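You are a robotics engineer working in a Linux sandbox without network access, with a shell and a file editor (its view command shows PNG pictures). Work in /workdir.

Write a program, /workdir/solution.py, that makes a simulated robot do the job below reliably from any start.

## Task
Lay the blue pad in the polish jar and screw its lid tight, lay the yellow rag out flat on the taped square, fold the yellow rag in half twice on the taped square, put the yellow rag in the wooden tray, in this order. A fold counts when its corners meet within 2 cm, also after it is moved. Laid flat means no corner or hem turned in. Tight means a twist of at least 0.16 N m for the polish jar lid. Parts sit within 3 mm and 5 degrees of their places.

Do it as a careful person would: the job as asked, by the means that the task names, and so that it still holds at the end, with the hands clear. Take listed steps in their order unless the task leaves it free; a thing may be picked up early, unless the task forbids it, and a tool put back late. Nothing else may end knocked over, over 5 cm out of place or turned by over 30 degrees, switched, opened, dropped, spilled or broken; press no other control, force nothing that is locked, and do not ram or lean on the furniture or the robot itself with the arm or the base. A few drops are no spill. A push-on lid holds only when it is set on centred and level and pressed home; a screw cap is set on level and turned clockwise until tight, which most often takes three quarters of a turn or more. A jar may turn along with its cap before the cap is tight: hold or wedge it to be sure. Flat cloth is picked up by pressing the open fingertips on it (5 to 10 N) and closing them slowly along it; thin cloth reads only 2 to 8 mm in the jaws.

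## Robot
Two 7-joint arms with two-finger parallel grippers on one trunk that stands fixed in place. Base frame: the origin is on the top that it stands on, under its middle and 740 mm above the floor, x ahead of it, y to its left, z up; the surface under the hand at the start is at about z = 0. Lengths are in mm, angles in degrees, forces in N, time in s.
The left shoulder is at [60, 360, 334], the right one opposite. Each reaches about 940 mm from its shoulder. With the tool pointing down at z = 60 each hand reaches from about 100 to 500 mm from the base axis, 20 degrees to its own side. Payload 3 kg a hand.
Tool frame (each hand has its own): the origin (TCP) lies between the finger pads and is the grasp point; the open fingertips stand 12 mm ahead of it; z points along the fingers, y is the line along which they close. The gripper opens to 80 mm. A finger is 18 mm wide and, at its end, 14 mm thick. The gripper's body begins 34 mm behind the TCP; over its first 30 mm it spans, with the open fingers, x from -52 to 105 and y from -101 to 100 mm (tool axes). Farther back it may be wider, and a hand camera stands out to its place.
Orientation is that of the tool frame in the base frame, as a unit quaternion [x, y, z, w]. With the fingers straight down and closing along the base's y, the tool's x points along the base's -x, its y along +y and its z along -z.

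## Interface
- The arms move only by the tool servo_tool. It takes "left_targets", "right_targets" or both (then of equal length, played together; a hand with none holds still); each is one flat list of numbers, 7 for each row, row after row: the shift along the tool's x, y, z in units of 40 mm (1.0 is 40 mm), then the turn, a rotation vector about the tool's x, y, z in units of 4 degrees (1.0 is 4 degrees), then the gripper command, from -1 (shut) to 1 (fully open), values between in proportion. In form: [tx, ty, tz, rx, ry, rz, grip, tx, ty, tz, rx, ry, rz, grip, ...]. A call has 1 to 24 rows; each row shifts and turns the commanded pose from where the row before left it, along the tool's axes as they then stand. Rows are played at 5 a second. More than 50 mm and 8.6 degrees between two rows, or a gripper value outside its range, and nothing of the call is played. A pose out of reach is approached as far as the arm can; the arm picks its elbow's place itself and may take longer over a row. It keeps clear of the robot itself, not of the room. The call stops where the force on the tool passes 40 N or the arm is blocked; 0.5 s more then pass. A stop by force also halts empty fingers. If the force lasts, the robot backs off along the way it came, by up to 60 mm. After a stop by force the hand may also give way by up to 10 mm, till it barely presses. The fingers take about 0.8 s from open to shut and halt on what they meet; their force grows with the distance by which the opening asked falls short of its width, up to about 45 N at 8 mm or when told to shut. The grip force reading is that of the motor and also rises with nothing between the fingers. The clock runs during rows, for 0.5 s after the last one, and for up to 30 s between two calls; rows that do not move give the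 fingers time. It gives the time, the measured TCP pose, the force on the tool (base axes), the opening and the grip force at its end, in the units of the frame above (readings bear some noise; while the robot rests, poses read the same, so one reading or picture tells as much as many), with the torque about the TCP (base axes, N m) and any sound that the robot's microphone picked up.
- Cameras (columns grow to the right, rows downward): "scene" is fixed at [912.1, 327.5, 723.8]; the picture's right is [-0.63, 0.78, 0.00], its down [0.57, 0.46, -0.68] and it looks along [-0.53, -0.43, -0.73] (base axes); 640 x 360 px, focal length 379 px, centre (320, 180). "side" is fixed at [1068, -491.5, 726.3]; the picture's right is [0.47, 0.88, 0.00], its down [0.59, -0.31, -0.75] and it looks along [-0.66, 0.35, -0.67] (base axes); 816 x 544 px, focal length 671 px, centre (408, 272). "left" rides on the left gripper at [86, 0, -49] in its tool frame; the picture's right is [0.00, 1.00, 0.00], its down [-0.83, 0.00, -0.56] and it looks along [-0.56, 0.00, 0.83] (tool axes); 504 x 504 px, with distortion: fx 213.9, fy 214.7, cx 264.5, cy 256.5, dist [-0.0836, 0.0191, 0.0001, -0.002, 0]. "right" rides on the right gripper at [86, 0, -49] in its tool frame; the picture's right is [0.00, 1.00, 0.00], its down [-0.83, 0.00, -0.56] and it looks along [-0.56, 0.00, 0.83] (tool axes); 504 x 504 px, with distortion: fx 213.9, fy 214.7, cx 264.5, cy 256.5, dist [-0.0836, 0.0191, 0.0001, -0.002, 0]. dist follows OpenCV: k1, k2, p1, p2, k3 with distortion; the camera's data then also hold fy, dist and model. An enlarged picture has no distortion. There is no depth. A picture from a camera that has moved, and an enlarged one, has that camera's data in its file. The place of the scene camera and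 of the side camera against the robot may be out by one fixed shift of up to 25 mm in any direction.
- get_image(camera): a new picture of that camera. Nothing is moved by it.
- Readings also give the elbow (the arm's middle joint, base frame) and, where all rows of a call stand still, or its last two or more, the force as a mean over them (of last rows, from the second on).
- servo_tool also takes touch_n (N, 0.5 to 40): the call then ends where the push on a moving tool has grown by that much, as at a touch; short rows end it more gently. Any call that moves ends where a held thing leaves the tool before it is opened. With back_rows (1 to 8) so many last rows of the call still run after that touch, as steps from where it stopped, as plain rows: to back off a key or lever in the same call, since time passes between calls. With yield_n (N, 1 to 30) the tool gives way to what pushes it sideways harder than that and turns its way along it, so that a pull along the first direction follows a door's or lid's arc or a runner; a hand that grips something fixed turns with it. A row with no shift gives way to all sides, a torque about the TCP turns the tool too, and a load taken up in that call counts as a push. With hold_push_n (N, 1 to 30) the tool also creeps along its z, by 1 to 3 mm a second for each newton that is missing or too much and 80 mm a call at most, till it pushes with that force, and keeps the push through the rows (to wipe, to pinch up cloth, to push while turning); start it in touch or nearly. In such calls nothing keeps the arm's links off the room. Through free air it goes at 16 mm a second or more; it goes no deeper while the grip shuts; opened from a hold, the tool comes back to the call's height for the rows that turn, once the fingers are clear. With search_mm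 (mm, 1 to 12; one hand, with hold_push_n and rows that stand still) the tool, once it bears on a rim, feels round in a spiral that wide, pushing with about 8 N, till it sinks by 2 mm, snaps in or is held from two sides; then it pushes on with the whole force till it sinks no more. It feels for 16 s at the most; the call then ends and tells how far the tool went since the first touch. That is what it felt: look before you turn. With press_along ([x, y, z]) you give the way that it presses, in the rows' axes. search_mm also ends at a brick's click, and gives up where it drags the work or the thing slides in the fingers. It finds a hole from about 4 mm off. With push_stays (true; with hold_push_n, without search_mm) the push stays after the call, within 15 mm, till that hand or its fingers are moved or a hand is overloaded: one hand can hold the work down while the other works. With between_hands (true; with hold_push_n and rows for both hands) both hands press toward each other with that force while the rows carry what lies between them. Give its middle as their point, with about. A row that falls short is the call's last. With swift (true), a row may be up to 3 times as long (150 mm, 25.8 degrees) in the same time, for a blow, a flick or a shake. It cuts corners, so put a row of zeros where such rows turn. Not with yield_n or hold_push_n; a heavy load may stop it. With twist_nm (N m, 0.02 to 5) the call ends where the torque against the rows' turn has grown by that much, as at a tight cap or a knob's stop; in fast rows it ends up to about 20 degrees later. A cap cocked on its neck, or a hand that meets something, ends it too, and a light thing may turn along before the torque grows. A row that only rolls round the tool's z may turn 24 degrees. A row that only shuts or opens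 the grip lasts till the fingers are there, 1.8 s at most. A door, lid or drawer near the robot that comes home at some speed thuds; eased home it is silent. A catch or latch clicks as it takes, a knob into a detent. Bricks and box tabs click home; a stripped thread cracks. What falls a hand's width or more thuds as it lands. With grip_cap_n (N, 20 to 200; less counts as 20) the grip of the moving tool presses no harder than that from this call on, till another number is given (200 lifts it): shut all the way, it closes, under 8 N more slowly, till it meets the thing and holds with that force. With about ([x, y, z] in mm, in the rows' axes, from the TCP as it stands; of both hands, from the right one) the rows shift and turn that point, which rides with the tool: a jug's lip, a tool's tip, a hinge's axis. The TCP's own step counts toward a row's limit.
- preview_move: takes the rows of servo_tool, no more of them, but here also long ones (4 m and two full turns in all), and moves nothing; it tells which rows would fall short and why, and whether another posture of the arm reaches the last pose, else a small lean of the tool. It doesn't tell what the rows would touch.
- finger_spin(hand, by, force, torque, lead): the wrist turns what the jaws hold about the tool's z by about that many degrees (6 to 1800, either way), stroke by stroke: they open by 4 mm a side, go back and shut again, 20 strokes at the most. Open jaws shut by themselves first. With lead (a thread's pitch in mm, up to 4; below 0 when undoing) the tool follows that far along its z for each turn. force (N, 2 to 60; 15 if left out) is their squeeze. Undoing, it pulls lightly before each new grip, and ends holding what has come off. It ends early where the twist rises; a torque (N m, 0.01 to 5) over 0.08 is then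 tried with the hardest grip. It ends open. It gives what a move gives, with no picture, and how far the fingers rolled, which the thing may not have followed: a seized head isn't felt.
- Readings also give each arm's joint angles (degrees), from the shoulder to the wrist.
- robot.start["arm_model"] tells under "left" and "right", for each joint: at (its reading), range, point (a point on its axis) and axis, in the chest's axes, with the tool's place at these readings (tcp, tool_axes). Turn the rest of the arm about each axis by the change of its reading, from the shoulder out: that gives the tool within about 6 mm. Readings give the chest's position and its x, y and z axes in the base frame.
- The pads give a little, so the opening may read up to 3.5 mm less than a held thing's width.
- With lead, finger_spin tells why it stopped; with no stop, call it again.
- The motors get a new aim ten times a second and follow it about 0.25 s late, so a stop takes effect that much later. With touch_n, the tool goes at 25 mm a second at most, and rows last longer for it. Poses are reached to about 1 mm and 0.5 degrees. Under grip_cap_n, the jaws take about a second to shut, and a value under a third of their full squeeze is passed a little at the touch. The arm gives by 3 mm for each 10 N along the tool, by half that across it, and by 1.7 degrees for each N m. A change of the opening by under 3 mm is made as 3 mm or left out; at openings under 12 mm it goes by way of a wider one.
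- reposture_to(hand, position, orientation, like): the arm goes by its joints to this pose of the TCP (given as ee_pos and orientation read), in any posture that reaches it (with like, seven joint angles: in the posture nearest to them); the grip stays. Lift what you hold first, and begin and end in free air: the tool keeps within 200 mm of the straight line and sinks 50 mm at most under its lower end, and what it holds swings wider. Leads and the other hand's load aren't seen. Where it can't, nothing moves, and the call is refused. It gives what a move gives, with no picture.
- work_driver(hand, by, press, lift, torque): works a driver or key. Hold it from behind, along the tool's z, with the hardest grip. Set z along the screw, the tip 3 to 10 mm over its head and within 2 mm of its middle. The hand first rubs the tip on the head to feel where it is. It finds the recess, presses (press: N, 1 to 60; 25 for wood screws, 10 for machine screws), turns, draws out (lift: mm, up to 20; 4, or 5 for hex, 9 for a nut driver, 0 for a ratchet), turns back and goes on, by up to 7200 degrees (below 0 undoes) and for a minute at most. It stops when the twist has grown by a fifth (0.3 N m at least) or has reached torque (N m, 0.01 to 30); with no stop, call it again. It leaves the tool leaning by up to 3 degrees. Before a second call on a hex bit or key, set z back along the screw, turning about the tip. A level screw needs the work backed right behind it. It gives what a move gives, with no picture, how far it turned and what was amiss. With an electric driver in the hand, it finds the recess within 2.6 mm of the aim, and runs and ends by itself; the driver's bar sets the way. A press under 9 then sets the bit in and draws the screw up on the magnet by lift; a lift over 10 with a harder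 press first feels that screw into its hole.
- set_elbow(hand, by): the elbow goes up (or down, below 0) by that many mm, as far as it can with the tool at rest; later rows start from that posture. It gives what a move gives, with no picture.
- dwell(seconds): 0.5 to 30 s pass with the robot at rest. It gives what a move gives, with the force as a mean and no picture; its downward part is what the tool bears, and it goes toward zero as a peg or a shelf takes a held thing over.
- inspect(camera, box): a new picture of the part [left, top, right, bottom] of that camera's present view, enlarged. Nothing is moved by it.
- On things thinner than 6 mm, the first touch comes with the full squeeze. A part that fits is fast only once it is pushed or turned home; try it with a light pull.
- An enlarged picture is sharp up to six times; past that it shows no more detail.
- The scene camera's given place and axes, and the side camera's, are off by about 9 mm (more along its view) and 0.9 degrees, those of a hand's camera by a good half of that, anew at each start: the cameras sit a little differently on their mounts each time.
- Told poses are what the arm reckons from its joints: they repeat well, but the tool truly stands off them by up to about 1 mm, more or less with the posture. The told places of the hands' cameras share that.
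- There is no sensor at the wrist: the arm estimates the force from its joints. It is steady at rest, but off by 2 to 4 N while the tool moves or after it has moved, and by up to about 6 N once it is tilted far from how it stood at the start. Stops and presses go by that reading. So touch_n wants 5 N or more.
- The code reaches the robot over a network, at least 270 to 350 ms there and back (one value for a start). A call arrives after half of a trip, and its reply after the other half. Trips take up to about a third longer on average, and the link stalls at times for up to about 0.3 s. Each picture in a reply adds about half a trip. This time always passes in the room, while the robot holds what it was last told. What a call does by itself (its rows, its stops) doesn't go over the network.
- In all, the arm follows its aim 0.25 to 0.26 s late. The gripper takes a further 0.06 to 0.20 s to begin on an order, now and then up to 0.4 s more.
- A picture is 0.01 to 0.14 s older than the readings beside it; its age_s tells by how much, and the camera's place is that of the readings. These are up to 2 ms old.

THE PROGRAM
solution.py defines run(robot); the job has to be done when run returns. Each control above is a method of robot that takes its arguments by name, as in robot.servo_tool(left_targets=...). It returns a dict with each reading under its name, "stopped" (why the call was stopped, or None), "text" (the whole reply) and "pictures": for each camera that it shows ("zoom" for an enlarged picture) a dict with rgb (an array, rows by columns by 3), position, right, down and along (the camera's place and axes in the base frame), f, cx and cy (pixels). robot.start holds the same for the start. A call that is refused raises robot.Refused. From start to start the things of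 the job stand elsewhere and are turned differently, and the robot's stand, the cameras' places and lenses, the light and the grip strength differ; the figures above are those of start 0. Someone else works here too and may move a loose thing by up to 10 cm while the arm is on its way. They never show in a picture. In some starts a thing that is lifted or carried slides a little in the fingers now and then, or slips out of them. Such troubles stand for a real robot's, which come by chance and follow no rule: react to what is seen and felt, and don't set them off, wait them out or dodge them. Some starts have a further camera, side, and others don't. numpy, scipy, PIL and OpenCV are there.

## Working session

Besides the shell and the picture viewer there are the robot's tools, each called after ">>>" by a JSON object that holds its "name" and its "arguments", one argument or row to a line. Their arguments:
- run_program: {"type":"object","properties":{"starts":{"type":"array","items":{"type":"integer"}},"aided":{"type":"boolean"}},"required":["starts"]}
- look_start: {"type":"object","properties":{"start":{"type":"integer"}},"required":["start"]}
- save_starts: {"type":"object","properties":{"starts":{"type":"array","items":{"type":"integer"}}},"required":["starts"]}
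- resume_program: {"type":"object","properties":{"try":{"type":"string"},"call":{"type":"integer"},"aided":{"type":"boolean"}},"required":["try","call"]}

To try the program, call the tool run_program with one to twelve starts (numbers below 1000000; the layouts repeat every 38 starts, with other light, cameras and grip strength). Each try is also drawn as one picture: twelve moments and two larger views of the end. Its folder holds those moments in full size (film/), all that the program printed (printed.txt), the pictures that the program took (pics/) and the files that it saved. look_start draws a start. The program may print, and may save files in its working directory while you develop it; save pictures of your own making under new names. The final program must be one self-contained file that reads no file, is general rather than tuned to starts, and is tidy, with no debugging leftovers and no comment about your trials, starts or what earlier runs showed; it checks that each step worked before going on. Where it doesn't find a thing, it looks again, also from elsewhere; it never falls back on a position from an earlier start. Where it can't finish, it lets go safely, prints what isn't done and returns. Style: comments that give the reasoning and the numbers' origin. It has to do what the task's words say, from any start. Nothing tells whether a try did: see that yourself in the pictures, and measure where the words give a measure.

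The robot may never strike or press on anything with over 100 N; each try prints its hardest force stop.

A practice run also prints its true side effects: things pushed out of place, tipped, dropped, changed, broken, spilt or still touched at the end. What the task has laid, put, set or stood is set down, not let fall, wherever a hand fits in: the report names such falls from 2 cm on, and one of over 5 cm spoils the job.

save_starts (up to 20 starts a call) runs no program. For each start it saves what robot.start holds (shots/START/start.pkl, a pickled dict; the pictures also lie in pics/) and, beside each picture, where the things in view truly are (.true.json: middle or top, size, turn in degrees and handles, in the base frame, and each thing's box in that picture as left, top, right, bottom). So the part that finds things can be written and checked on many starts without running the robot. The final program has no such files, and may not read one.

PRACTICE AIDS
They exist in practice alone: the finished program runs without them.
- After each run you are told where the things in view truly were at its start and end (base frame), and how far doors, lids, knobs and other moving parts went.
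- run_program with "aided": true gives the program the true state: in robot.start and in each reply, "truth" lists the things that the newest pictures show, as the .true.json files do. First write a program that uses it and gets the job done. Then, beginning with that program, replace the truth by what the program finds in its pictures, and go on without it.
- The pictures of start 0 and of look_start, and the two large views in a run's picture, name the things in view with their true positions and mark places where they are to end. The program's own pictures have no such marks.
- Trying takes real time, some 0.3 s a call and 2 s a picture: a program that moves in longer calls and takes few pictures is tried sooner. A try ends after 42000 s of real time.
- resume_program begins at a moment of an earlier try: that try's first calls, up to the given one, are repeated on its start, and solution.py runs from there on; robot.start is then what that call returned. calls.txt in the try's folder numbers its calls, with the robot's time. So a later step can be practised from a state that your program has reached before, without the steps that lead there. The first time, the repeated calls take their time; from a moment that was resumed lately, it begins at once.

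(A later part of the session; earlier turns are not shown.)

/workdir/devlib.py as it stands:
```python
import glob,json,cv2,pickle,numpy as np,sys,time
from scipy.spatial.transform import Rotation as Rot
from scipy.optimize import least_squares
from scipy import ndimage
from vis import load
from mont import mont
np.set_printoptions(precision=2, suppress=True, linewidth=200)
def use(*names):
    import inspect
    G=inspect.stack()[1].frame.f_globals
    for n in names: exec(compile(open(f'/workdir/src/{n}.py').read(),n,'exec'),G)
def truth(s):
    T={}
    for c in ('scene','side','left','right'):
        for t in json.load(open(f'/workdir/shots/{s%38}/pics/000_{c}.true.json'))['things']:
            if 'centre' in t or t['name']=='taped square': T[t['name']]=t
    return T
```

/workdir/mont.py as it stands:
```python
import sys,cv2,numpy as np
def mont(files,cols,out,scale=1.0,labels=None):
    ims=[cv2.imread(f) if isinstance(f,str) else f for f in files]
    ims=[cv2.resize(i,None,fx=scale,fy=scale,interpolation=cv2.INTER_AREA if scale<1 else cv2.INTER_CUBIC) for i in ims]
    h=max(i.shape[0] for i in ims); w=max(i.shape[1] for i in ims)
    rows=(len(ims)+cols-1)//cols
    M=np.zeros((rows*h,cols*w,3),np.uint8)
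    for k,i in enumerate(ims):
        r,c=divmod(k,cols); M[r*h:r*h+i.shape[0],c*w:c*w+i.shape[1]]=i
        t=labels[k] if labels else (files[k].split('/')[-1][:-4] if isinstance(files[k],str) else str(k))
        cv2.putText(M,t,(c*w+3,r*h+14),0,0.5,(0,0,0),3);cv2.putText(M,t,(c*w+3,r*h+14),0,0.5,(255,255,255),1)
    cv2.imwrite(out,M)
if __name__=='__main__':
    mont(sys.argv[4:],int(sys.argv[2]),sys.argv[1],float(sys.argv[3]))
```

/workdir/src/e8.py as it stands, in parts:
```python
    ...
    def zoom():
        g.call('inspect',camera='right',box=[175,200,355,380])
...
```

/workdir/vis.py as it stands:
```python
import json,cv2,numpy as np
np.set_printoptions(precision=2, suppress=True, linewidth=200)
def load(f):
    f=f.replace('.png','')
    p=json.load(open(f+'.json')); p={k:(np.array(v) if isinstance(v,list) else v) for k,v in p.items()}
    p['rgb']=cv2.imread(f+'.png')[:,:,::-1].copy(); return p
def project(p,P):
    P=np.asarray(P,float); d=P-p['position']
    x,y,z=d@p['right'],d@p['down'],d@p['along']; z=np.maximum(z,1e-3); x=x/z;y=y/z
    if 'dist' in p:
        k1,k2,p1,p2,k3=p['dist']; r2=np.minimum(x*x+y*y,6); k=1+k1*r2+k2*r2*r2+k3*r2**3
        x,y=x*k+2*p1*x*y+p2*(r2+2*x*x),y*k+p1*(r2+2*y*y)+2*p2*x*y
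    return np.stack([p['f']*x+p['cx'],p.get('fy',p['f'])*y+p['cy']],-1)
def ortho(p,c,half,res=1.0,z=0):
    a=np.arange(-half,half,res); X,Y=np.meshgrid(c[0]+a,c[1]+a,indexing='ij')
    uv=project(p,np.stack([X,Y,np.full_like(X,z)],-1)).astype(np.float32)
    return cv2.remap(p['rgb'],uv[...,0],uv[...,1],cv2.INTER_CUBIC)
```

>>> {"name": "run_program", "arguments": {
  "starts": [0,1,2,3,4,5,6,7,8,10,13,14],
  "aided": true
}}

```text
start 0: the program ran to its end; ended at 206 s after 76 calls; force stops 0; side effects: none; picture: runs/020_start0/film.png
truly, at the start (base frame, mm): polish jar middle [467.0, 188.0, 38.0], turned 161.0 degrees; blue polish pad middle [542.0, 163.0, 20.0], turned 161.0 degrees; polish jar lid middle [649.0, 168.0, 16.0], turned 90.0 degrees; yellow rag middle [472.0, -135.0, 19.0], its own corners [[579.0, -167.0, 1.0], [546.0, -86.0, 1.0], [496.0, -42.0, 24.0], [334.0, -226.0, 2.0]], 29% lying open; taped square top [480.0, -140.0, 0.0], turned 90.0 degrees; wooden tray top [545.0, -499.0, 6.0], turned 83.0 degrees; polish board middle [542.0, 163.0, 6.0], turned 161.0 degrees; wooden tray middle [545.0, -499.0, 20.0], turned 83.0 degrees
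truly, at the end (base frame, mm): polish jar middle [467.0, 188.0, 38.0], turned 161.0 degrees; blue polish pad middle [542.0, 163.0, 20.0], turned 161.0 degrees; polish jar lid middle [649.0, 168.0, 16.0], turned 90.0 degrees; yellow rag middle [525.0, -488.0, 13.0], its own corners [[425.0, -556.0, 7.0], [427.0, -552.0, 10.0], [425.0, -549.0, 26.0], [439.0, -555.0, 18.0]], 24% lying open; taped square top [480.0, -140.0, 0.0], turned 90.0 degrees; wooden tray top [545.0, -499.0, 6.0], turned 83.0 degrees; wooden tray middle [545.0, -499.0, 20.0], turned 83.0 degrees; polish board middle [542.0, 163.0, 6.0], turned 161.0 degrees

start 1: the program ran to its end; ended at 132 s after 52 calls; force stops 0; side effects: none; picture: runs/020_start1/film.png
truly, at the start (base frame, mm): polish jar middle [427.0, 193.0, 38.0], turned 164.0 degrees; blue polish pad middle [635.0, 179.0, 15.0], turned 50.0 degrees; polish jar lid middle [605.0, 108.0, 15.0], turned 114.0 degrees; yellow rag middle [472.0, -135.0, 19.0], its own corners [[579.0, -167.0, 1.0], [546.0, -86.0, 1.0], [496.0, -42.0, 24.0], [334.0, -226.0, 2.0]], 29% lying open; taped square top [480.0, -140.0, 0.0], turned 90.0 degrees; wooden tray top [479.0, -508.0, 6.0], turned 102.0 degrees; polish board middle [504.0, 171.0, 6.0], turned 164.0 degrees; wooden tray middle [479.0, -508.0, 20.0], turned 102.0 degrees
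truly, at the end (base frame, mm): polish jar middle [427.0, 193.0, 38.0], turned 164.0 degrees; blue polish pad middle [635.0, 179.0, 15.0], turned 50.0 degrees; polish jar lid middle [605.0, 108.0, 15.0], turned 114.0 degrees; yellow rag middle [510.0, -109.0, 5.0], its own corners [[436.0, -199.0, 1.0], [430.0, -184.0, 3.0], [390.0, -152.0, 1.0], [418.0, -192.0, 6.0]], 29% lying open; taped square top [480.0, -140.0, 0.0], turned 90.0 degrees; wooden tray top [479.0, -508.0, 6.0], turned 102.0 degrees; polish board middle [504.0, 171.0, 6.0], turned 164.0 degrees

start 2: the program ran to its end; ended at 168 s after 64 calls; force stops 0; side effects: none; picture: runs/020_start2/film.png
truly, at the start (base frame, mm): polish jar middle [461.0, 175.0, 38.0], turned 174.0 degrees; blue polish pad middle [541.0, 166.0, 20.0], turned 174.0 degrees; polish jar lid middle [622.0, 178.0, 19.0], turned -51.0 degrees; yellow rag middle [472.0, -135.0, 19.0], its own corners [[579.0, -167.0, 1.0], [546.0, -86.0, 1.0], [496.0, -42.0, 24.0], [334.0, -226.0, 2.0]], 29% lying open; taped square top [480.0, -140.0, 0.0], turned 90.0 degrees; wooden tray top [473.0, -491.0, 6.0], turned 90.0 degrees; polish board middle [541.0, 166.0, 6.0], turned 174.0 degrees; wooden tray middle [473.0, -491.0, 20.0], turned 90.0 degrees
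truly, at the end (base frame, mm): polish jar middle [461.0, 175.0, 38.0], turned 174.0 degrees; blue polish pad middle [541.0, 166.0, 20.0], turned 174.0 degrees; polish jar lid middle [622.0, 178.0, 19.0], turned -51.0 degrees; yellow rag middle [420.0, -445.0, 28.0], its own corners [[360.0, -551.0, 23.0], [404.0, -335.0, 7.0], [338.0, -304.0, 1.0], [361.0, -556.0, 25.0]], 30% lying open; taped square top [480.0, -140.0, 0.0], turned 90.0 degrees; wooden tray top [473.0, -491.0, 6.0], turned 90.0 degrees; wooden tray middle [473.0, -491.0, 20.0], turned 90.0 degrees; polish board middle [541.0, 166.0, 6.0], turned 174.0 degrees

start 3: the program ran to its end; ended at 178 s after 67 calls; force stops 2, the hardest at 40 N; side effects: none; picture: runs/020_start3/film.png
truly, at the start (base frame, mm): polish jar middle [451.0, 167.0, 38.0], turned 174.0 degrees; blue polish pad middle [530.0, 159.0, 20.0], turned 174.0 degrees; polish jar lid middle [632.0, 188.0, 16.0], turned -35.0 degrees; yellow rag middle [472.0, -135.0, 19.0], its own corners [[579.0, -167.0, 1.0], [546.0, -86.0, 1.0], [496.0, -42.0, 24.0], [334.0, -226.0, 2.0]], 29% lying open; taped square top [480.0, -140.0, 0.0], turned 90.0 degrees; wooden tray top [524.0, -503.0, 6.0], turned 92.0 degrees; polish board middle [530.0, 159.0, 6.0], turned 174.0 degrees; wooden tray middle [524.0, -503.0, 20.0], turned 92.0 degrees
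truly, at the end (base frame, mm): polish jar middle [451.0, 167.0, 38.0], turned 174.0 degrees; blue polish pad middle [530.0, 159.0, 20.0], turned 174.0 degrees; polish jar lid middle [632.0, 188.0, 16.0], turned -35.0 degrees; yellow rag middle [470.0, -487.0, 21.0], its own corners [[429.0, -601.0, 7.0], [433.0, -357.0, 1.0], [402.0, -468.0, 1.0], [421.0, -579.0, 13.0]], 33% lying open; taped square top [480.0, -140.0, 0.0], turned 90.0 degrees; wooden tray top [524.0, -503.0, 6.0], turned 92.0 degrees; wooden tray middle [524.0, -503.0, 20.0], turned 92.0 degrees; polish board middle [530.0, 159.0, 6.0], turned 174.0 degrees

start 4: the program ran to its end; ended at 140 s after 52 calls; force stops 0; side effects: none; picture: runs/020_start4/film.png
truly, at the start (base frame, mm): polish jar middle [424.0, 187.0, 38.0], turned 173.0 degrees; blue polish pad middle [504.0, 177.0, 20.0], turned 173.0 degrees; polish jar lid middle [605.0, 199.0, 17.0], turned -16.0 degrees; yellow rag middle [472.0, -135.0, 19.0], its own corners [[579.0, -167.0, 1.0], [546.0, -86.0, 1.0], [496.0, -42.0, 24.0], [334.0, -226.0, 2.0]], 29% lying open; taped square top [480.0, -140.0, 0.0], turned 90.0 degrees; wooden tray top [534.0, -507.0, 6.0], turned 85.0 degrees; polish board middle [504.0, 177.0, 6.0], turned 173.0 degrees; wooden tray middle [534.0, -507.0, 20.0], turned 85.0 degrees
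truly, at the end (base frame, mm): polish jar middle [424.0, 187.0, 38.0], turned 173.0 degrees; blue polish pad middle [504.0, 177.0, 20.0], turned 173.0 degrees; polish jar lid middle [605.0, 199.0, 17.0], turned -16.0 degrees; yellow rag middle [510.0, -101.0, 5.0], its own corners [[418.0, -175.0, 1.0], [423.0, -115.0, 1.0], [426.0, -189.0, 3.0], [424.0, -193.0, 4.0]], 27% lying open; taped square top [480.0, -140.0, 0.0], turned 90.0 degrees; wooden tray top [534.0, -507.0, 6.0], turned 85.0 degrees; polish board middle [504.0, 177.0, 6.0], turned 173.0 degrees

start 5: the program ran to its end; ended at 166 s after 64 calls; force stops 0; side effects: none; picture: runs/020_start5/film.png
truly, at the start (base frame, mm): polish jar middle [460.0, 180.0, 38.0], turned 164.0 degrees; blue polish pad middle [537.0, 157.0, 20.0], turned 164.0 degrees; polish jar lid middle [650.0, 158.0, 15.0], turned -65.0 degrees; yellow rag middle [472.0, -135.0, 19.0], its own corners [[579.0, -167.0, 1.0], [546.0, -86.0, 1.0], [496.0, -42.0, 24.0], [334.0, -226.0, 2.0]], 29% lying open; taped square top [480.0, -140.0, 0.0], turned 90.0 degrees; wooden tray top [474.0, -490.0, 6.0], turned 93.0 degrees; polish board middle [537.0, 157.0, 6.0], turned 164.0 degrees; wooden tray middle [474.0, -490.0, 20.0], turned 93.0 degrees
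truly, at the end (base frame, mm): polish jar middle [460.0, 180.0, 38.0], turned 164.0 degrees; blue polish pad middle [537.0, 157.0, 20.0], turned 164.0 degrees; polish jar lid middle [650.0, 158.0, 15.0], turned -65.0 degrees; yellow rag middle [424.0, -471.0, 22.0], its own corners [[373.0, -574.0, 7.0], [344.0, -397.0, 13.0], [324.0, -426.0, 1.0], [366.0, -551.0, 9.0]], 31% lying open; taped square top [480.0, -140.0, 0.0], turned 90.0 degrees; wooden tray top [474.0, -490.0, 6.0], turned 93.0 degrees; wooden tray middle [474.0, -490.0, 20.0], turned 93.0 degrees; polish board middle [537.0, 157.0, 6.0], turned 164.0 degrees

start 6: the program ran to its end; ended at 162 s after 64 calls; force stops 0; side effects: none; picture: runs/020_start6/film.png
truly, at the start (base frame, mm): polish jar middle [465.0, 148.0, 38.0], turned -163.0 degrees; blue polish pad middle [541.0, 171.0, 20.0], turned -163.0 degrees; polish jar lid middle [646.0, 196.0, 19.0], turned 62.0 degrees; yellow rag middle [472.0, -135.0, 19.0], its own corners [[579.0, -167.0, 1.0], [546.0, -86.0, 1.0], [496.0, -42.0, 24.0], [334.0, -226.0, 2.0]], 29% lying open; taped square top [480.0, -140.0, 0.0], turned 90.0 degrees; wooden tray top [526.0, -499.0, 6.0], turned 98.0 degrees; polish board middle [541.0, 171.0, 6.0], turned -163.0 degrees; wooden tray middle [526.0, -499.0, 20.0], turned 98.0 degrees
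truly, at the end (base frame, mm): polish jar middle [465.0, 148.0, 38.0], turned -163.0 degrees; blue polish pad middle [541.0, 171.0, 20.0], turned -163.0 degrees; polish jar lid middle [646.0, 196.0, 19.0], turned 62.0 degrees; yellow rag middle [508.0, -125.0, 4.0], its own corners [[429.0, -185.0, 1.0], [429.0, -190.0, 2.0], [425.0, -235.0, 1.0], [457.0, -246.0, 2.0]], 30% lying open; taped square top [480.0, -140.0, 0.0], turned 90.0 degrees; wooden tray top [526.0, -499.0, 6.0], turned 98.0 degrees; polish board middle [541.0, 171.0, 6.0], turned -163.0 degrees

start 7: the program ran to its end; ended at 211 s after 76 calls; force stops 0; side effects: none; picture: runs/020_start7/film.png
truly, at the start (base frame, mm): polish jar middle [433.0, 179.0, 38.0], turned 180.0 degrees; blue polish pad middle [513.0, 178.0, 20.0], turned 180.0 degrees; polish jar lid middle [633.0, 178.0, 18.0], turned -163.0 degrees; yellow rag middle [472.0, -135.0, 19.0], its own corners [[579.0, -167.0, 1.0], [546.0, -86.0, 1.0], [496.0, -42.0, 24.0], [334.0, -226.0, 2.0]], 29% lying open; taped square top [480.0, -140.0, 0.0], turned 90.0 degrees; wooden tray top [570.0, -493.0, 6.0], turned 87.0 degrees; polish board middle [513.0, 178.0, 6.0], turned 180.0 degrees; wooden tray middle [570.0, -493.0, 20.0], turned 87.0 degrees
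truly, at the end (base frame, mm): polish jar middle [433.0, 179.0, 38.0], turned 180.0 degrees; blue polish pad middle [513.0, 178.0, 20.0], turned 180.0 degrees; polish jar lid middle [633.0, 178.0, 18.0], turned -163.0 degrees; yellow rag middle [559.0, -485.0, 15.0], its own corners [[456.0, -540.0, 7.0], [460.0, -539.0, 9.0], [456.0, -550.0, 8.0], [473.0, -545.0, 14.0]], 24% lying open; taped square top [480.0, -140.0, 0.0], turned 90.0 degrees; wooden tray top [570.0, -493.0, 6.0], turned 87.0 degrees; wooden tray middle [570.0, -493.0, 20.0], turned 87.0 degrees; polish board middle [513.0, 178.0, 6.0], turned 180.0 degrees

start 8: the program ran to its end; ended at 134 s after 52 calls; force stops 0; side effects: none; picture: runs/020_start8/film.png
truly, at the start (base frame, mm): polish jar middle [427.0, 191.0, 38.0], turned 173.0 degrees; blue polish pad middle [506.0, 181.0, 20.0], turned 173.0 degrees; polish jar lid middle [618.0, 124.0, 14.0], turned 142.0 degrees; yellow rag middle [472.0, -135.0, 19.0], its own corners [[579.0, -167.0, 1.0], [546.0, -86.0, 1.0], [496.0, -42.0, 24.0], [334.0, -226.0, 2.0]], 29% lying open; taped square top [480.0, -140.0, 0.0], turned 90.0 degrees; wooden tray top [561.0, -490.0, 6.0], turned 86.0 degrees; polish board middle [506.0, 181.0, 6.0], turned 173.0 degrees; wooden tray middle [561.0, -490.0, 20.0], turned 86.0 degrees
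truly, at the end (base frame, mm): polish jar middle [427.0, 191.0, 38.0], turned 173.0 degrees; blue polish pad middle [506.0, 181.0, 20.0], turned 173.0 degrees; polish jar lid middle [618.0, 124.0, 14.0], turned 142.0 degrees; yellow rag middle [499.0, -120.0, 5.0], its own corners [[431.0, -216.0, 1.0], [427.0, -206.0, 3.0], [383.0, -173.0, 1.0], [434.0, -208.0, 9.0]], 28% lying open; taped square top [480.0, -140.0, 0.0], turned 90.0 degrees; wooden tray top [561.0, -490.0, 6.0], turned 86.0 degrees; polish board middle [506.0, 181.0, 6.0], turned 173.0 degrees

start 10: the program ran to its end; ended at 131 s after 52 calls; force stops 0; side effects: none; picture: runs/020_start10/film.png
truly, at the start (base frame, mm): polish jar middle [503.0, 168.0, 38.0], turned -175.0 degrees; blue polish pad middle [583.0, 175.0, 20.0], turned -175.0 degrees; polish jar lid middle [662.0, 182.0, 19.0], turned -175.0 degrees; yellow rag middle [472.0, -135.0, 19.0], its own corners [[579.0, -167.0, 1.0], [546.0, -86.0, 1.0], [496.0, -42.0, 24.0], [334.0, -226.0, 2.0]], 29% lying open; taped square top [480.0, -140.0, 0.0], turned 90.0 degrees; wooden tray top [567.0, -492.0, 6.0], turned 91.0 degrees; polish board middle [583.0, 175.0, 6.0], turned -175.0 degrees; wooden tray middle [567.0, -492.0, 20.0], turned 91.0 degrees
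truly, at the end (base frame, mm): polish jar middle [503.0, 168.0, 38.0], turned -175.0 degrees; blue polish pad middle [583.0, 175.0, 20.0], turned -175.0 degrees; polish jar lid middle [662.0, 182.0, 19.0], turned -175.0 degrees; yellow rag middle [499.0, -115.0, 5.0], its own corners [[429.0, -211.0, 1.0], [422.0, -128.0, 1.0], [423.0, -209.0, 1.0], [421.0, -210.0, 8.0]], 28% lying open; taped square top [480.0, -140.0, 0.0], turned 90.0 degrees; wooden tray top [567.0, -492.0, 6.0], turned 91.0 degrees; polish board middle [583.0, 175.0, 6.0], turned -175.0 degrees

start 13: the program ran to its end; ended at 170 s after 59 calls; force stops 0; side effects: none; picture: runs/020_start13/film.png
truly, at the start (base frame, mm): polish jar middle [629.0, 94.0, 33.0], turned 82.0 degrees; blue polish pad middle [534.0, 183.0, 20.0], turned 163.0 degrees; polish jar lid middle [662.0, 181.0, 14.0], turned -101.0 degrees; yellow rag middle [472.0, -135.0, 19.0], its own corners [[579.0, -167.0, 1.0], [546.0, -86.0, 1.0], [496.0, -42.0, 24.0], [334.0, -226.0, 2.0]], 29% lying open; taped square top [480.0, -140.0, 0.0], turned 90.0 degrees; wooden tray top [498.0, -505.0, 6.0], turned 80.0 degrees; polish board middle [534.0, 183.0, 6.0], turned 163.0 degrees; wooden tray middle [498.0, -505.0, 20.0], turned 80.0 degrees
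truly, at the end (base frame, mm): polish jar middle [629.0, 94.0, 33.0], turned 82.0 degrees; blue polish pad middle [534.0, 183.0, 20.0], turned 163.0 degrees; polish jar lid middle [662.0, 181.0, 14.0], turned -101.0 degrees; yellow rag middle [480.0, -176.0, 3.0], its own corners [[662.0, -246.0, 3.0], [654.0, -241.0, 1.0], [324.0, -279.0, 1.0], [328.0, -279.0, 5.0]], 48% lying open; taped square top [480.0, -140.0, 0.0], turned 90.0 degrees; wooden tray top [498.0, -505.0, 6.0], turned 80.0 degrees; polish board middle [534.0, 183.0, 6.0], turned 163.0 degrees

start 14: the program ran to its end; ended at 167 s after 64 calls; force stops 0; side effects: none; picture: runs/020_start14/film.png
truly, at the start (base frame, mm): polish jar middle [446.0, 176.0, 38.0], turned 172.0 degrees; blue polish pad middle [526.0, 166.0, 20.0], turned 172.0 degrees; polish jar lid middle [610.0, 171.0, 19.0], turned 82.0 degrees; yellow rag middle [472.0, -135.0, 19.0], its own corners [[579.0, -167.0, 1.0], [546.0, -86.0, 1.0], [496.0, -42.0, 24.0], [334.0, -226.0, 2.0]], 29% lying open; taped square top [480.0, -140.0, 0.0], turned 90.0 degrees; wooden tray top [477.0, -493.0, 6.0], turned 93.0 degrees; polish board middle [526.0, 166.0, 6.0], turned 172.0 degrees; wooden tray middle [477.0, -493.0, 20.0], turned 93.0 degrees
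truly, at the end (base frame, mm): polish jar middle [446.0, 176.0, 38.0], turned 172.0 degrees; blue polish pad middle [526.0, 166.0, 20.0], turned 172.0 degrees; polish jar lid middle [610.0, 171.0, 19.0], turned 82.0 degrees; yellow rag middle [446.0, -472.0, 20.0], its own corners [[385.0, -549.0, 7.0], [332.0, -388.0, 54.0], [317.0, -441.0, 43.0], [376.0, -499.0, 39.0]], 25% lying open; taped square top [480.0, -140.0, 0.0], turned 90.0 degrees; wooden tray top [477.0, -493.0, 6.0], turned 93.0 degrees; wooden tray middle [477.0, -493.0, 20.0], turned 93.0 degrees; polish board middle [526.0, 166.0, 6.0], turned 172.0 degrees
```

```bash
cd /workdir; for s in 0 1 2 3 4 5 6 7 8 10 13 14; do echo "== $s"; grep -E "^(VAR|FLAT|P[123] |F[12] |T |TRAY|TWO|Trace|Assert)|held|STOP" runs/020_start$s/log.txt | cut -c1-130 | sed 's/, /,/g'; done
```

```text
== 0
VAR w1 44 r1 0 r2 0 wc 80 ins 42
FLAT RAG [[667,-309,1],[654,22,1],[314,14,24],[293,-302,7]] open 0.94 top 24.0 
   P1 held l w2.4 r w2.4
P1 [[674,-290,1],[662,1,1],[290,0,8],[297,-287,6]] top 19.0 [291,287,377,372,481,465]
F1 hang [[669,-235,31],[657,-208,35],[294,-219,30],[298,-240,29]] top 196.0 [30,21,371,363,375,360]
F1 laid [[671,-238,2],[664,-231,1],[290,-236,1],[294,-239,4]] top 25.0 [10,6,377,374,381,370]
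F1 free [[671,-239,2],[664,-231,1],[290,-237,1],[295,-240,4]] top 14.0 [11,7,376,374,381,369]
   P2 held r w12.4 l w3.4
P2 [[638,-243,2],[632,-235,1],[320,-239,1],[329,-241,4]] top 29.0 [10,10,309,312,318,303]
TWO yel [1. 8. 9.]
   P2 held r w4.8 l w5.0
P2 [[627,-243,3],[617,-239,1],[333,-236,1],[331,-232,5]] top 38.0 [11,6,296,284,294,286]
TWO yel [2. 1. 1.]
F2 hang [[418,-193,32],[405,-183,35],[410,-197,31],[387,-188,36]] top 217.0 [17,25,32,15,9,19]
F2 laid [[430,-189,1],[430,-179,3],[418,-190,2],[418,-184,8]] top 49.0 [10,8,15,16,12,14]
F2 free [[430,-188,1],[431,-178,3],[418,-189,2],[418,-183,9]] top 24.0 [10,9,15,17,12,15]
   P3 held r w5.4
P3 [[426,-189,1],[427,-179,3],[414,-189,2],[421,-187,8]] top 32.0 [10,9,9,16,12,11]
T hang [[412,-538,39],[385,-546,49],[380,-547,45],[361,-544,68]] top 237.0 [30,30,59,6,34,31]
T laid [[425,-556,7],[428,-552,11],[425,-549,26],[439,-555,18]] top 46.0 [6,17,18,16,20,13]
TRAY [[-112,-71],[-110,-66],[-113,-64],[-98,-68]] [7.0,10.0,26.0,18.0] 42.0 [5,17,18,16,20,15]
== 1
VAR w1 60 r1 0 r2 45 wc 80 ins 42
FLAT RAG [[669,-307,1],[651,25,1],[283,12,5],[300,-316,5]] open 0.98 top 8.0 
   P1 held l w3.2 r w2.8
P1 [[676,-283,1],[645,4,1],[274,-29,1],[299,-300,5]] top 20.0 [289,272,377,372,476,461]
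F1 hang [[668,-243,21],[653,-214,24],[283,-228,29],[295,-242,21]] top 189.0 [33,20,373,370,385,359]
F1 laid [[667,-241,3],[656,-232,1],[281,-225,1],[290,-240,2]] top 25.0 [14,18,377,375,386,366]
F1 free [[667,-241,3],[656,-232,1],[282,-226,1],[290,-240,4]] top 18.0 [14,16,377,374,385,366]
   P2 held r w4.8 l w4.0
P2 [[632,-242,2],[624,-233,1],[312,-220,1],[329,-237,2]] top 38.0 [12,24,303,312,321,295]
TWO yel [1. 1. 4.]
F2 hang [[426,-195,33],[399,-183,33],[387,-148,1],[373,-191,34]] top 217.0 [30,56,53,49,69,27]
F2 laid [[436,-199,1],[430,-184,3],[391,-152,1],[418,-192,6]] top 74.0 [16,49,20,50,65,15]
F2 free [[436,-199,1],[430,-184,3],[390,-152,1],[418,-192,6]] top 20.0 [16,49,20,51,66,15]
== 2
VAR w1 44 r1 40 r2 45 wc 80 ins 42
FLAT RAG [[664,-328,1],[679,4,1],[308,27,1],[293,-301,3]] open 0.98 top 8.0 
   P1 held l w3.1 r w2.7
P1 [[671,-309,1],[680,-15,1],[307,8,1],[295,-286,2]] top 21.0 [294,294,377,374,483,471]
F1 hang [[669,-243,29],[661,-217,32],[290,-227,27],[294,-235,28]] top 196.0 [27,9,375,371,379,367]
F1 laid [[668,-242,2],[662,-235,1],[289,-236,1],[294,-241,4]] top 50.0 [9,8,374,373,379,368]
F1 free [[668,-242,2],[662,-235,1],[289,-236,1],[294,-241,4]] top 15.0 [9,8,374,373,379,368]
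   P2 held r w5.1 l w6.6
P2 [[633,-242,2],[628,-236,1],[316,-229,1],[331,-238,4]] top 38.0 [8,18,302,312,317,297]
TWO yel [1. 1. 4.]
F2 hang [[420,-199,32],[408,-192,33],[392,-157,1],[381,-197,33]] top 218.0 [14,52,39,50,59,27]
F2 laid [[434,-197,1],[428,-189,2],[389,-159,1],[421,-195,7]] top 72.0 [10,49,14,49,59,10]
F2 free [[435,-197,1],[429,-189,2],[389,-159,1],[422,-195,7]] top 29.0 [10,49,14,50,60,10]
   P3 held r w4.3
P3 [[424,-191,1],[418,-183,2],[379,-151,1],[411,-188,7]] top 33.0 [10,49,15,50,60,10]
T hang [[362,-528,37],[379,-331,1],[343,-320,1],[330,-534,36]] top 231.0 [201,217,33,38,212,212]
T laid [[360,-551,23],[403,-335,7],[338,-304,1],[361,-557,24]] top 66.0 [221,255,6,72,249,227]
TRAY [[-113,-60],[-69,156],[-135,187],[-112,-65]] [23.0,7.0,1.0,25.0] 65.0 [221,254,5,73,249,226]
== 3
VAR w1 60 r1 40 r2 0 wc 80 ins 30
 STOP 29 l z14.5 F-1.1 w11.7 g0.1 r z14.8 F0.0 w12.0 g0.3 row 6 (left hand): the held thing left  
 STOP 32 l z14.5 F-1.1 w3.6 g5.8 r z14.9 F-0.1 w2.4 g29.2 row 3 (right hand): the force on the to 
 STOP 35 l z14.5 F-0.5 w3.0 g29.2 r z14.5 F7.4 w3.0 g5.6 row 3 (right hand): the force on the to 
FLAT RAG [[671,-305,1],[646,27,1],[286,11,12],[297,-314,6]] open 0.96 top 13.0 
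   P1 held l w6.3 r w2.7
P1 [[674,-281,1],[653,6,1],[279,-14,1],[298,-296,6]] top 21.0 [288,283,376,375,477,466]
F1 hang [[667,-238,19],[654,-212,23],[285,-226,27],[298,-249,21]] top 188.0 [29,27,369,369,382,358]
F1 laid [[668,-243,3],[658,-236,1],[285,-230,1],[291,-244,4]] top 51.0 [12,16,377,373,383,367]
F1 free [[668,-242,3],[658,-236,1],[285,-230,1],[291,-244,4]] top 19.0 [12,16,377,373,383,367]
   P2 held r w4.5 l w4.8
P2 [[631,-242,3],[623,-235,1],[319,-229,1],[330,-241,5]] top 39.0 [11,17,301,304,312,293]
TWO yel [ 1. -0.  3.]
F2 hang [[430,-199,33],[413,-189,34],[409,-175,10],[389,-195,32]] top 216.0 [20,36,41,28,39,25]
F2 laid [[435,-205,1],[429,-191,3],[399,-178,1],[418,-197,6]] top 49.0 [15,27,19,33,45,13]
F2 free [[435,-206,1],[429,-192,3],[399,-178,1],[418,-197,8]] top 25.0 [15,28,20,33,46,13]
   P3 held r w5.1
P3 [[436,-209,1],[430,-196,3],[399,-183,1],[419,-202,6]] top 30.0 [14,28,19,34,45,13]
T hang [[389,-575,46],[417,-350,1],[358,-452,1],[378,-548,44]] top 240.0 [231,107,29,118,135,206]
T laid [[426,-599,7],[433,-357,1],[402,-467,1],[419,-578,13]] top 60.0 [242,113,23,114,134,222]
TRAY [[-98,-94],[-85,149],[-120,39],[-105,-72]] [7.0,1.0,1.0,13.0] 59.0 [244,113,24,115,136,223]
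== 4
VAR w1 44 r1 0 r2 45 wc 80 ins 30
FLAT RAG [[666,-322,1],[672,10,1],[300,16,1],[296,-310,3]] open 0.99 top 8.0 
   P1 held l w2.4 r w3.1
P1 [[677,-294,1],[672,-9,1],[300,-4,1],[299,-296,1]] top 17.0 [285,292,378,372,476,471]
F1 hang [[674,-240,30],[652,-195,55],[302,-224,28],[297,-243,28]] top 195.0 [56,20,377,352,372,359]
F1 laid [[673,-240,1],[640,-208,1],[303,-233,2],[295,-241,2]] top 26.0 [46,11,378,338,370,347]
F1 free [[671,-244,1],[640,-209,1],[303,-233,2],[296,-241,2]] top 24.0 [47,11,375,338,368,345]
   P2 held r w10.9 l w6.5
P2 [[639,-242,1],[613,-205,1],[333,-229,2],[329,-235,3]] top 34.0 [45,7,310,281,306,286]
TWO yel [1. 1. 1.]
F2 hang [[436,-175,15],[424,-122,8],[406,-190,32],[399,-190,33]] top 211.0 [55,7,44,74,38,77]
F2 laid [[416,-175,1],[421,-115,1],[423,-189,3],[421,-194,4]] top 67.0 [60,5,20,74,16,79]
F2 free [[418,-175,1],[423,-115,1],[426,-189,3],[424,-193,4]] top 38.0 [60,5,19,74,16,78]
== 5
VAR w1 60 r1 0 r2 45 wc 80 ins 30
FLAT RAG [[667,-314,1],[659,18,1],[295,22,7],[293,-305,5]] open 0.98 top 10.0 
   P1 held l w2.5 r w3.6
P1 [[674,-283,1],[657,-28,1],[284,-13,1],[298,-292,3]] top 26.0 [256,279,376,373,474,446]
F1 hang [[677,-239,40],[637,-193,44],[286,-214,36],[303,-233,20]] top 190.0 [61,30,375,352,392,337]
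F1 laid [[677,-222,1],[656,-218,1],[284,-221,1],[300,-241,2]] top 29.0 [21,26,377,372,393,357]
F1 free [[678,-223,1],[657,-219,1],[290,-224,1],[306,-244,3]] top 26.0 [21,26,373,367,388,352]
   P2 held r w4.5 l w4.2
P2 [[642,-225,2],[636,-217,1],[322,-220,1],[341,-239,2]] top 38.0 [10,27,301,314,320,296]
TWO yel [-1.  1.  1.]
F2 hang [[425,-193,33],[413,-159,17],[416,-169,12],[392,-191,33]] top 218.0 [39,39,33,12,33,41]
F2 laid [[445,-203,1],[415,-164,1],[400,-172,1],[420,-193,3]] top 74.0 [49,29,27,17,55,29]
F2 free [[445,-203,1],[415,-164,1],[400,-172,1],[421,-193,3]] top 30.0 [49,30,26,17,55,30]
   P3 held r w4.2
P3 [[446,-204,1],[417,-163,1],[406,-173,1],[426,-194,3]] top 42.0 [50,29,22,15,51,32]
T hang [[313,-547,43],[359,-363,10],[319,-433,1],[299,-542,49]] top 240.0 [193,121,16,81,122,193]
T laid [[373,-574,7],[343,-397,13],[324,-426,1],[366,-551,9]] top 66.0 [180,132,24,37,156,156]
TRAY [[-105,-78],[-124,99],[-146,71],[-111,-55]] [7.0,13.0,1.0,9.0] 66.0 [179,132,24,37,156,156]
== 6
VAR w1 44 r1 40 r2 0 wc 60 ins 42
FLAT RAG [[662,-333,1],[680,-2,1],[306,20,1],[292,-306,3]] open 0.99 top 8.0 
   P1 held l w2.5 r w2.5
P1 [[669,-313,1],[679,-20,1],[306,3,1],[293,-293,1]] top 18.0 [293,296,377,374,481,473]
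F1 hang [[670,-244,29],[663,-220,31],[294,-221,26],[295,-233,26]] top 196.0 [25,12,375,369,377,368]
F1 laid [[670,-240,3],[663,-234,1],[291,-236,1],[295,-243,1]] top 51.0 [9,8,375,372,379,368]
F1 free [[670,-240,3],[663,-234,1],[291,-236,1],[295,-243,1]] top 16.0 [9,8,375,372,379,368]
   P2 held r w3.7 l w2.5
P2 [[631,-254,3],[625,-248,1],[320,-241,1],[335,-250,2]] top 37.0 [9,18,296,305,311,290]
TWO yel [2. 3. 6.]
   P2 held r w4.3 l w3.4
P2 [[613,-253,2],[602,-251,1],[325,-259,1],[344,-269,2]] top 36.0 [11,21,269,277,288,259]
TWO yel [1. 2. 4.]
F2 hang [[426,-170,20],[411,-185,33],[413,-234,38],[373,-227,62]] top 216.0 [25,47,88,49,68,64]
F2 laid [[429,-185,1],[429,-190,2],[426,-235,1],[460,-246,1]] top 47.0 [5,36,68,45,50,64]
F2 free [[429,-185,1],[429,-190,2],[425,-235,1],[457,-246,2]] top 27.0 [5,34,67,45,50,63]
== 7
VAR w1 60 r1 40 r2 45 wc 60 ins 42
FLAT RAG [[665,-308,1],[650,24,1],[283,12,1],[295,-315,3]] open 0.97 top 12.0 
   P1 held l w2.7 r w2.9
P1 [[673,-284,1],[646,4,1],[275,-28,1],[296,-299,2]] top 22.0 [289,272,377,372,473,463]
F1 hang [[671,-231,21],[653,-216,24],[283,-238,36],[296,-245,21]] top 188.0 [24,21,375,371,388,358]
F1 laid [[671,-241,2],[655,-236,1],[283,-222,1],[295,-243,2]] top 51.0 [17,24,376,372,388,360]
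F1 free [[671,-241,3],[655,-236,1],[284,-222,1],[296,-243,4]] top 17.0 [17,24,375,371,387,359]
   P2 held r w5.6 l w3.4
P2 [[633,-253,2],[628,-244,1],[314,-232,1],[334,-252,3]] top 37.0 [10,28,299,314,320,294]
TWO yel [1. 2. 6.]
   P2 held r w8.3 l w5.3
P2 [[589,-284,3],[577,-278,1],[316,-230,1],[333,-247,3]] top 37.0 [14,24,259,265,278,246]
TWO yel [2. 1. 3.]
F2 hang [[430,-187,15],[415,-195,30],[415,-202,27],[400,-220,55]] top 217.0 [23,37,60,8,24,38]
F2 laid [[411,-188,1],[422,-194,2],[418,-202,3],[446,-222,2]] top 75.0 [13,34,49,9,16,37]
F2 free [[411,-188,1],[422,-194,2],[418,-202,3],[446,-221,4]] top 21.0 [13,34,48,9,16,36]
   P3 held r w6.7
P3 [[412,-190,1],[423,-196,2],[419,-204,3],[450,-221,3]] top 44.0 [13,35,49,9,16,37]
T hang [[436,-516,32],[419,-527,41],[403,-536,39],[386,-526,59]] top 241.0 [22,28,58,18,39,38]
T laid [[457,-540,7],[460,-539,9],[456,-550,8],[473,-545,15]] top 62.0 [4,19,19,12,10,16]
TRAY [[-111,-52],[-107,-51],[-110,-62],[-94,-57]] [7.0,9.0,8.0,14.0] 53.0 [5,19,19,12,10,15]
== 8
VAR w1 44 r1 0 r2 45 wc 60 ins 42
FLAT RAG [[668,-307,1],[654,23,1],[288,9,1],[302,-311,14]] open 0.97 top 14.0 
   P1 held l w2.5 r w2.5
P1 [[677,-287,1],[658,4,1],[287,-10,1],[300,-300,8]] top 18.0 [292,290,377,371,478,470]
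F1 hang [[669,-236,30],[658,-208,34],[297,-222,29],[297,-243,28]] top 196.0 [30,21,372,361,372,363]
F1 laid [[670,-240,2],[664,-233,1],[293,-233,1],[293,-240,5]] top 26.0 [9,8,377,371,377,371]
F1 free [[670,-239,2],[664,-232,1],[293,-234,1],[293,-240,5]] top 14.0 [9,7,377,371,377,371]
   P2 held r w6.8 l w5.3
P2 [[630,-257,2],[625,-250,1],[323,-244,1],[325,-250,5]] top 21.0 [9,7,305,302,307,300]
TWO yel [1. 5. 5.]
F2 hang [[424,-211,35],[405,-208,38],[379,-176,1],[346,-197,54]] top 201.0 [19,66,81,55,66,62]
F2 laid [[431,-216,1],[427,-206,3],[383,-173,1],[436,-209,7]] top 64.0 [11,64,10,55,64,10]
F2 free [[431,-216,1],[427,-206,3],[383,-173,1],[434,-208,9]] top 36.0 [11,62,12,55,64,9]
== 10
VAR w1 60 r1 0 r2 0 wc 60 ins 30
FLAT RAG [[667,-308,1],[645,24,1],[281,13,1],[297,-315,5]] open 0.97 top 12.0 
   P1 held l w3.1 r w3.1
P1 [[673,-287,1],[656,-18,1],[283,-8,1],[296,-299,4]] top 18.0 [270,291,377,373,480,457]
F1 hang [[669,-238,23],[642,-208,39],[296,-219,19],[295,-246,21]] top 189.0 [43,27,374,347,374,350]
F1 laid [[671,-239,1],[669,-215,1],[297,-237,1],[294,-241,4]] top 27.0 [24,6,377,373,374,376]
F1 free [[671,-240,1],[669,-215,1],[297,-238,1],[294,-241,4]] top 25.0 [25,5,377,373,374,376]
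   P2 held r w5.0 l w4.7
P2 [[631,-250,1],[643,-219,1],[335,-249,1],[334,-251,5]] top 35.0 [33,5,297,309,296,311]
TWO yel [3. 2. 2.]
F2 hang [[417,-209,33],[397,-159,1],[395,-209,36],[381,-208,37]] top 215.0 [63,14,36,61,22,63]
F2 laid [[429,-211,1],[422,-128,1],[423,-209,1],[421,-210,8]] top 46.0 [83,7,11,81,6,82]
F2 free [[429,-211,1],[422,-128,1],[423,-209,1],[421,-210,8]] top 21.0 [83,7,11,81,6,82]
== 13
VAR w1 44 r1 40 r2 45 wc 60 ins 30
FLAT RAG [[667,-305,1],[643,27,1],[326,22,34],[290,-294,4]] open 0.93 top 34.0 
   P1 held l w2.9 r w3.1
P1 [[669,-286,1],[655,7,1],[286,13,12],[291,-277,4]] top 19.0 [293,290,378,369,486,462]
F1 hang [[672,-242,32],[655,-212,34],[294,-222,29],[299,-247,29]] top 196.0 [35,25,373,361,379,358]
F1 laid [[671,-240,3],[661,-234,1],[288,-238,1],[294,-241,3]] top 51.0 [12,7,377,373,383,367]
F1 free [[671,-241,3],[661,-235,1],[288,-238,1],[294,-242,4]] top 14.0 [12,8,377,373,383,367]
   P2 held r w8.1 l w3.8
P2 [[632,-256,3],[625,-250,1],[316,-247,1],[334,-256,3]] top 24.0 [9,20,298,309,316,291]
TWO yel [2. 4. 8.]
   P2 held r w7.4 l w6.5
P2 [[626,-263,3],[619,-257,1],[369,-281,1],[372,-281,5]] top 37.0 [9,5,255,251,258,248]
TWO yel [5. 5. 7.]
== 14
VAR w1 60 r1 40 r2 45 wc 60 ins 30
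FLAT RAG [[668,-306,1],[645,26,1],[282,13,1],[303,-313,15]] open 0.97 top 15.0 
   P1 held l w2.6 r w3.0
P1 [[675,-281,1],[651,5,1],[279,-10,1],[303,-299,13]] top 17.0 [287,290,373,372,480,462]
F1 hang [[671,-237,22],[658,-215,25],[293,-226,21],[302,-249,22]] top 189.0 [26,25,369,365,378,358]
F1 laid [[671,-240,3],[663,-233,1],[290,-235,1],[298,-242,12]] top 52.0 [11,15,373,373,381,365]
F1 free [[671,-240,3],[663,-234,1],[290,-235,1],[298,-242,12]] top 15.0 [10,15,373,373,381,365]
   P2 held r w8.1 l w3.0
P2 [[633,-255,3],[626,-249,1],[318,-243,1],[336,-250,12]] top 23.0 [9,22,297,308,315,290]
TWO yel [ 0. -2.  1.]
F2 hang [[422,-211,33],[398,-209,35],[390,-184,1],[375,-211,42]] top 201.0 [24,51,48,43,53,24]
F2 laid [[430,-215,1],[428,-207,3],[386,-177,1],[429,-209,16]] top 68.0 [8,56,16,52,58,13]
F2 free [[430,-215,1],[428,-207,3],[385,-177,1],[428,-209,16]] top 28.0 [8,56,16,52,59,13]
   P3 held r w2.2
P3 [[423,-211,1],[421,-202,2],[381,-169,1],[421,-203,15]] top 36.0 [9,54,16,52,59,13]
T hang [[345,-551,48],[331,-370,1],[319,-440,2],[260,-491,64]] top 242.0 [188,100,105,71,123,154]
T laid [[378,-546,7],[326,-386,30],[309,-441,35],[372,-502,44]] top 57.0 [170,88,58,58,129,126]
TRAY [[-94,-51],[-139,112],[-157,60],[-101,0]] [7.0,54.0,43.0,39.0] 60.0 [176,83,60,56,133,120]
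```

```bash
cd /workdir; ls runs/020_start2/pics/*.png | xargs -n1 basename | tr '\n' ' '; python - <<'E'
from devlib import *
ims=[];lab=[]
for s in (0,1,2,3,5,8,10,14):
    fs=sorted(glob.glob(f'runs/020_start{s}/pics/*right.png'))
    for f in fs:
        p=load(f)
        if 80<p['position'][2]<120: ims.append(cv2.imread(f)[150:400,110:420]); lab.append(f'{s} '+f[-13:-10])
mont(ims[:9],3,'/tmp/a.png',1.5,lab)
E
```

```text
000_left.png 000_right.png 000_scene.png 000_side.png 002_left.png 003_right.png 006_left.png 007_right.png 009_left.png 010_right.png 026_right.png 035_zoom.png 039_zoom.png 041_zoom.png 044_zoom.png 048_right.png 055_zoom.png 057_right.png 061_zoom.png 063_zoom.png 066_zoom.png 070_right.png 075_zoom.png 079_zoom.png 081_zoom.png 085_right.png 
```

View /tmp/a.png

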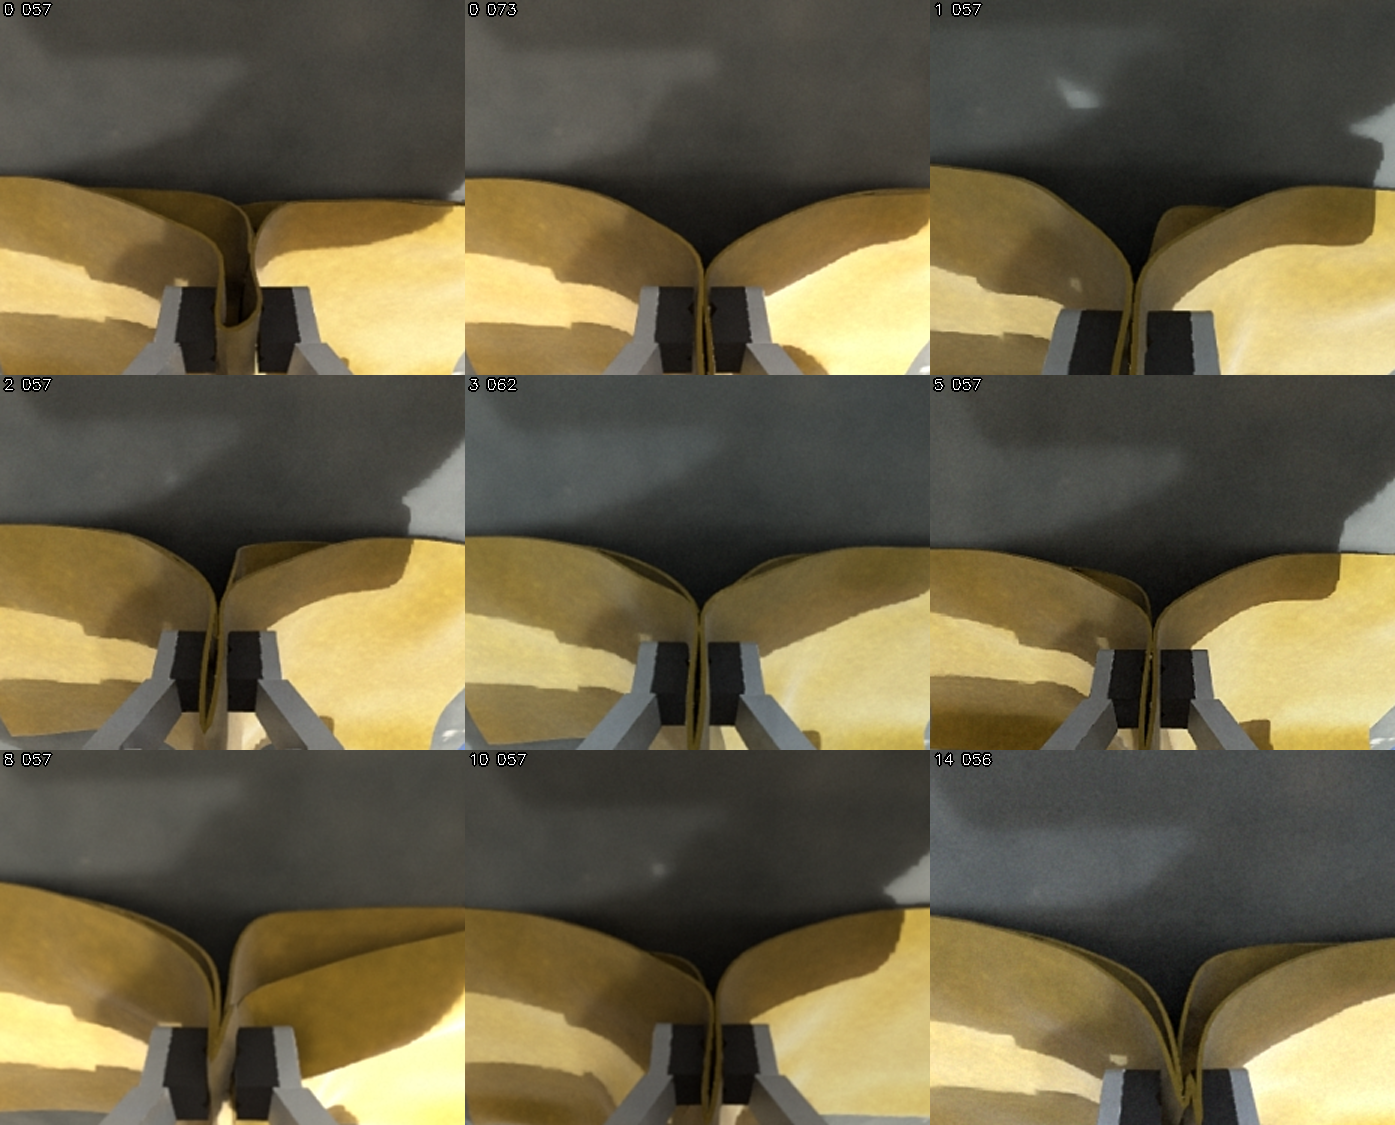

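```bash
cd /workdir; python - <<'E'
from devlib import *
ims=[];lab=[]
for s in (0,7,2):
    fs=sorted(glob.glob(f'runs/020_start{s}/pics/*zoom.png'))
    for f in fs[-4:]:
        ims.append(cv2.resize(cv2.imread(f),(400,300),interpolation=cv2.INTER_AREA)); lab.append(f'{s} '+f[-12:-9])
    f=sorted(glob.glob(f'runs/020_start{s}/pics/*right.png'))[-1]
    ims.append(cv2.imread(f)[100:400,100:430]); lab.append('end')
mont(ims,5,'/tmp/a.png',0.9,lab)
E
```

```text
(no output)
```

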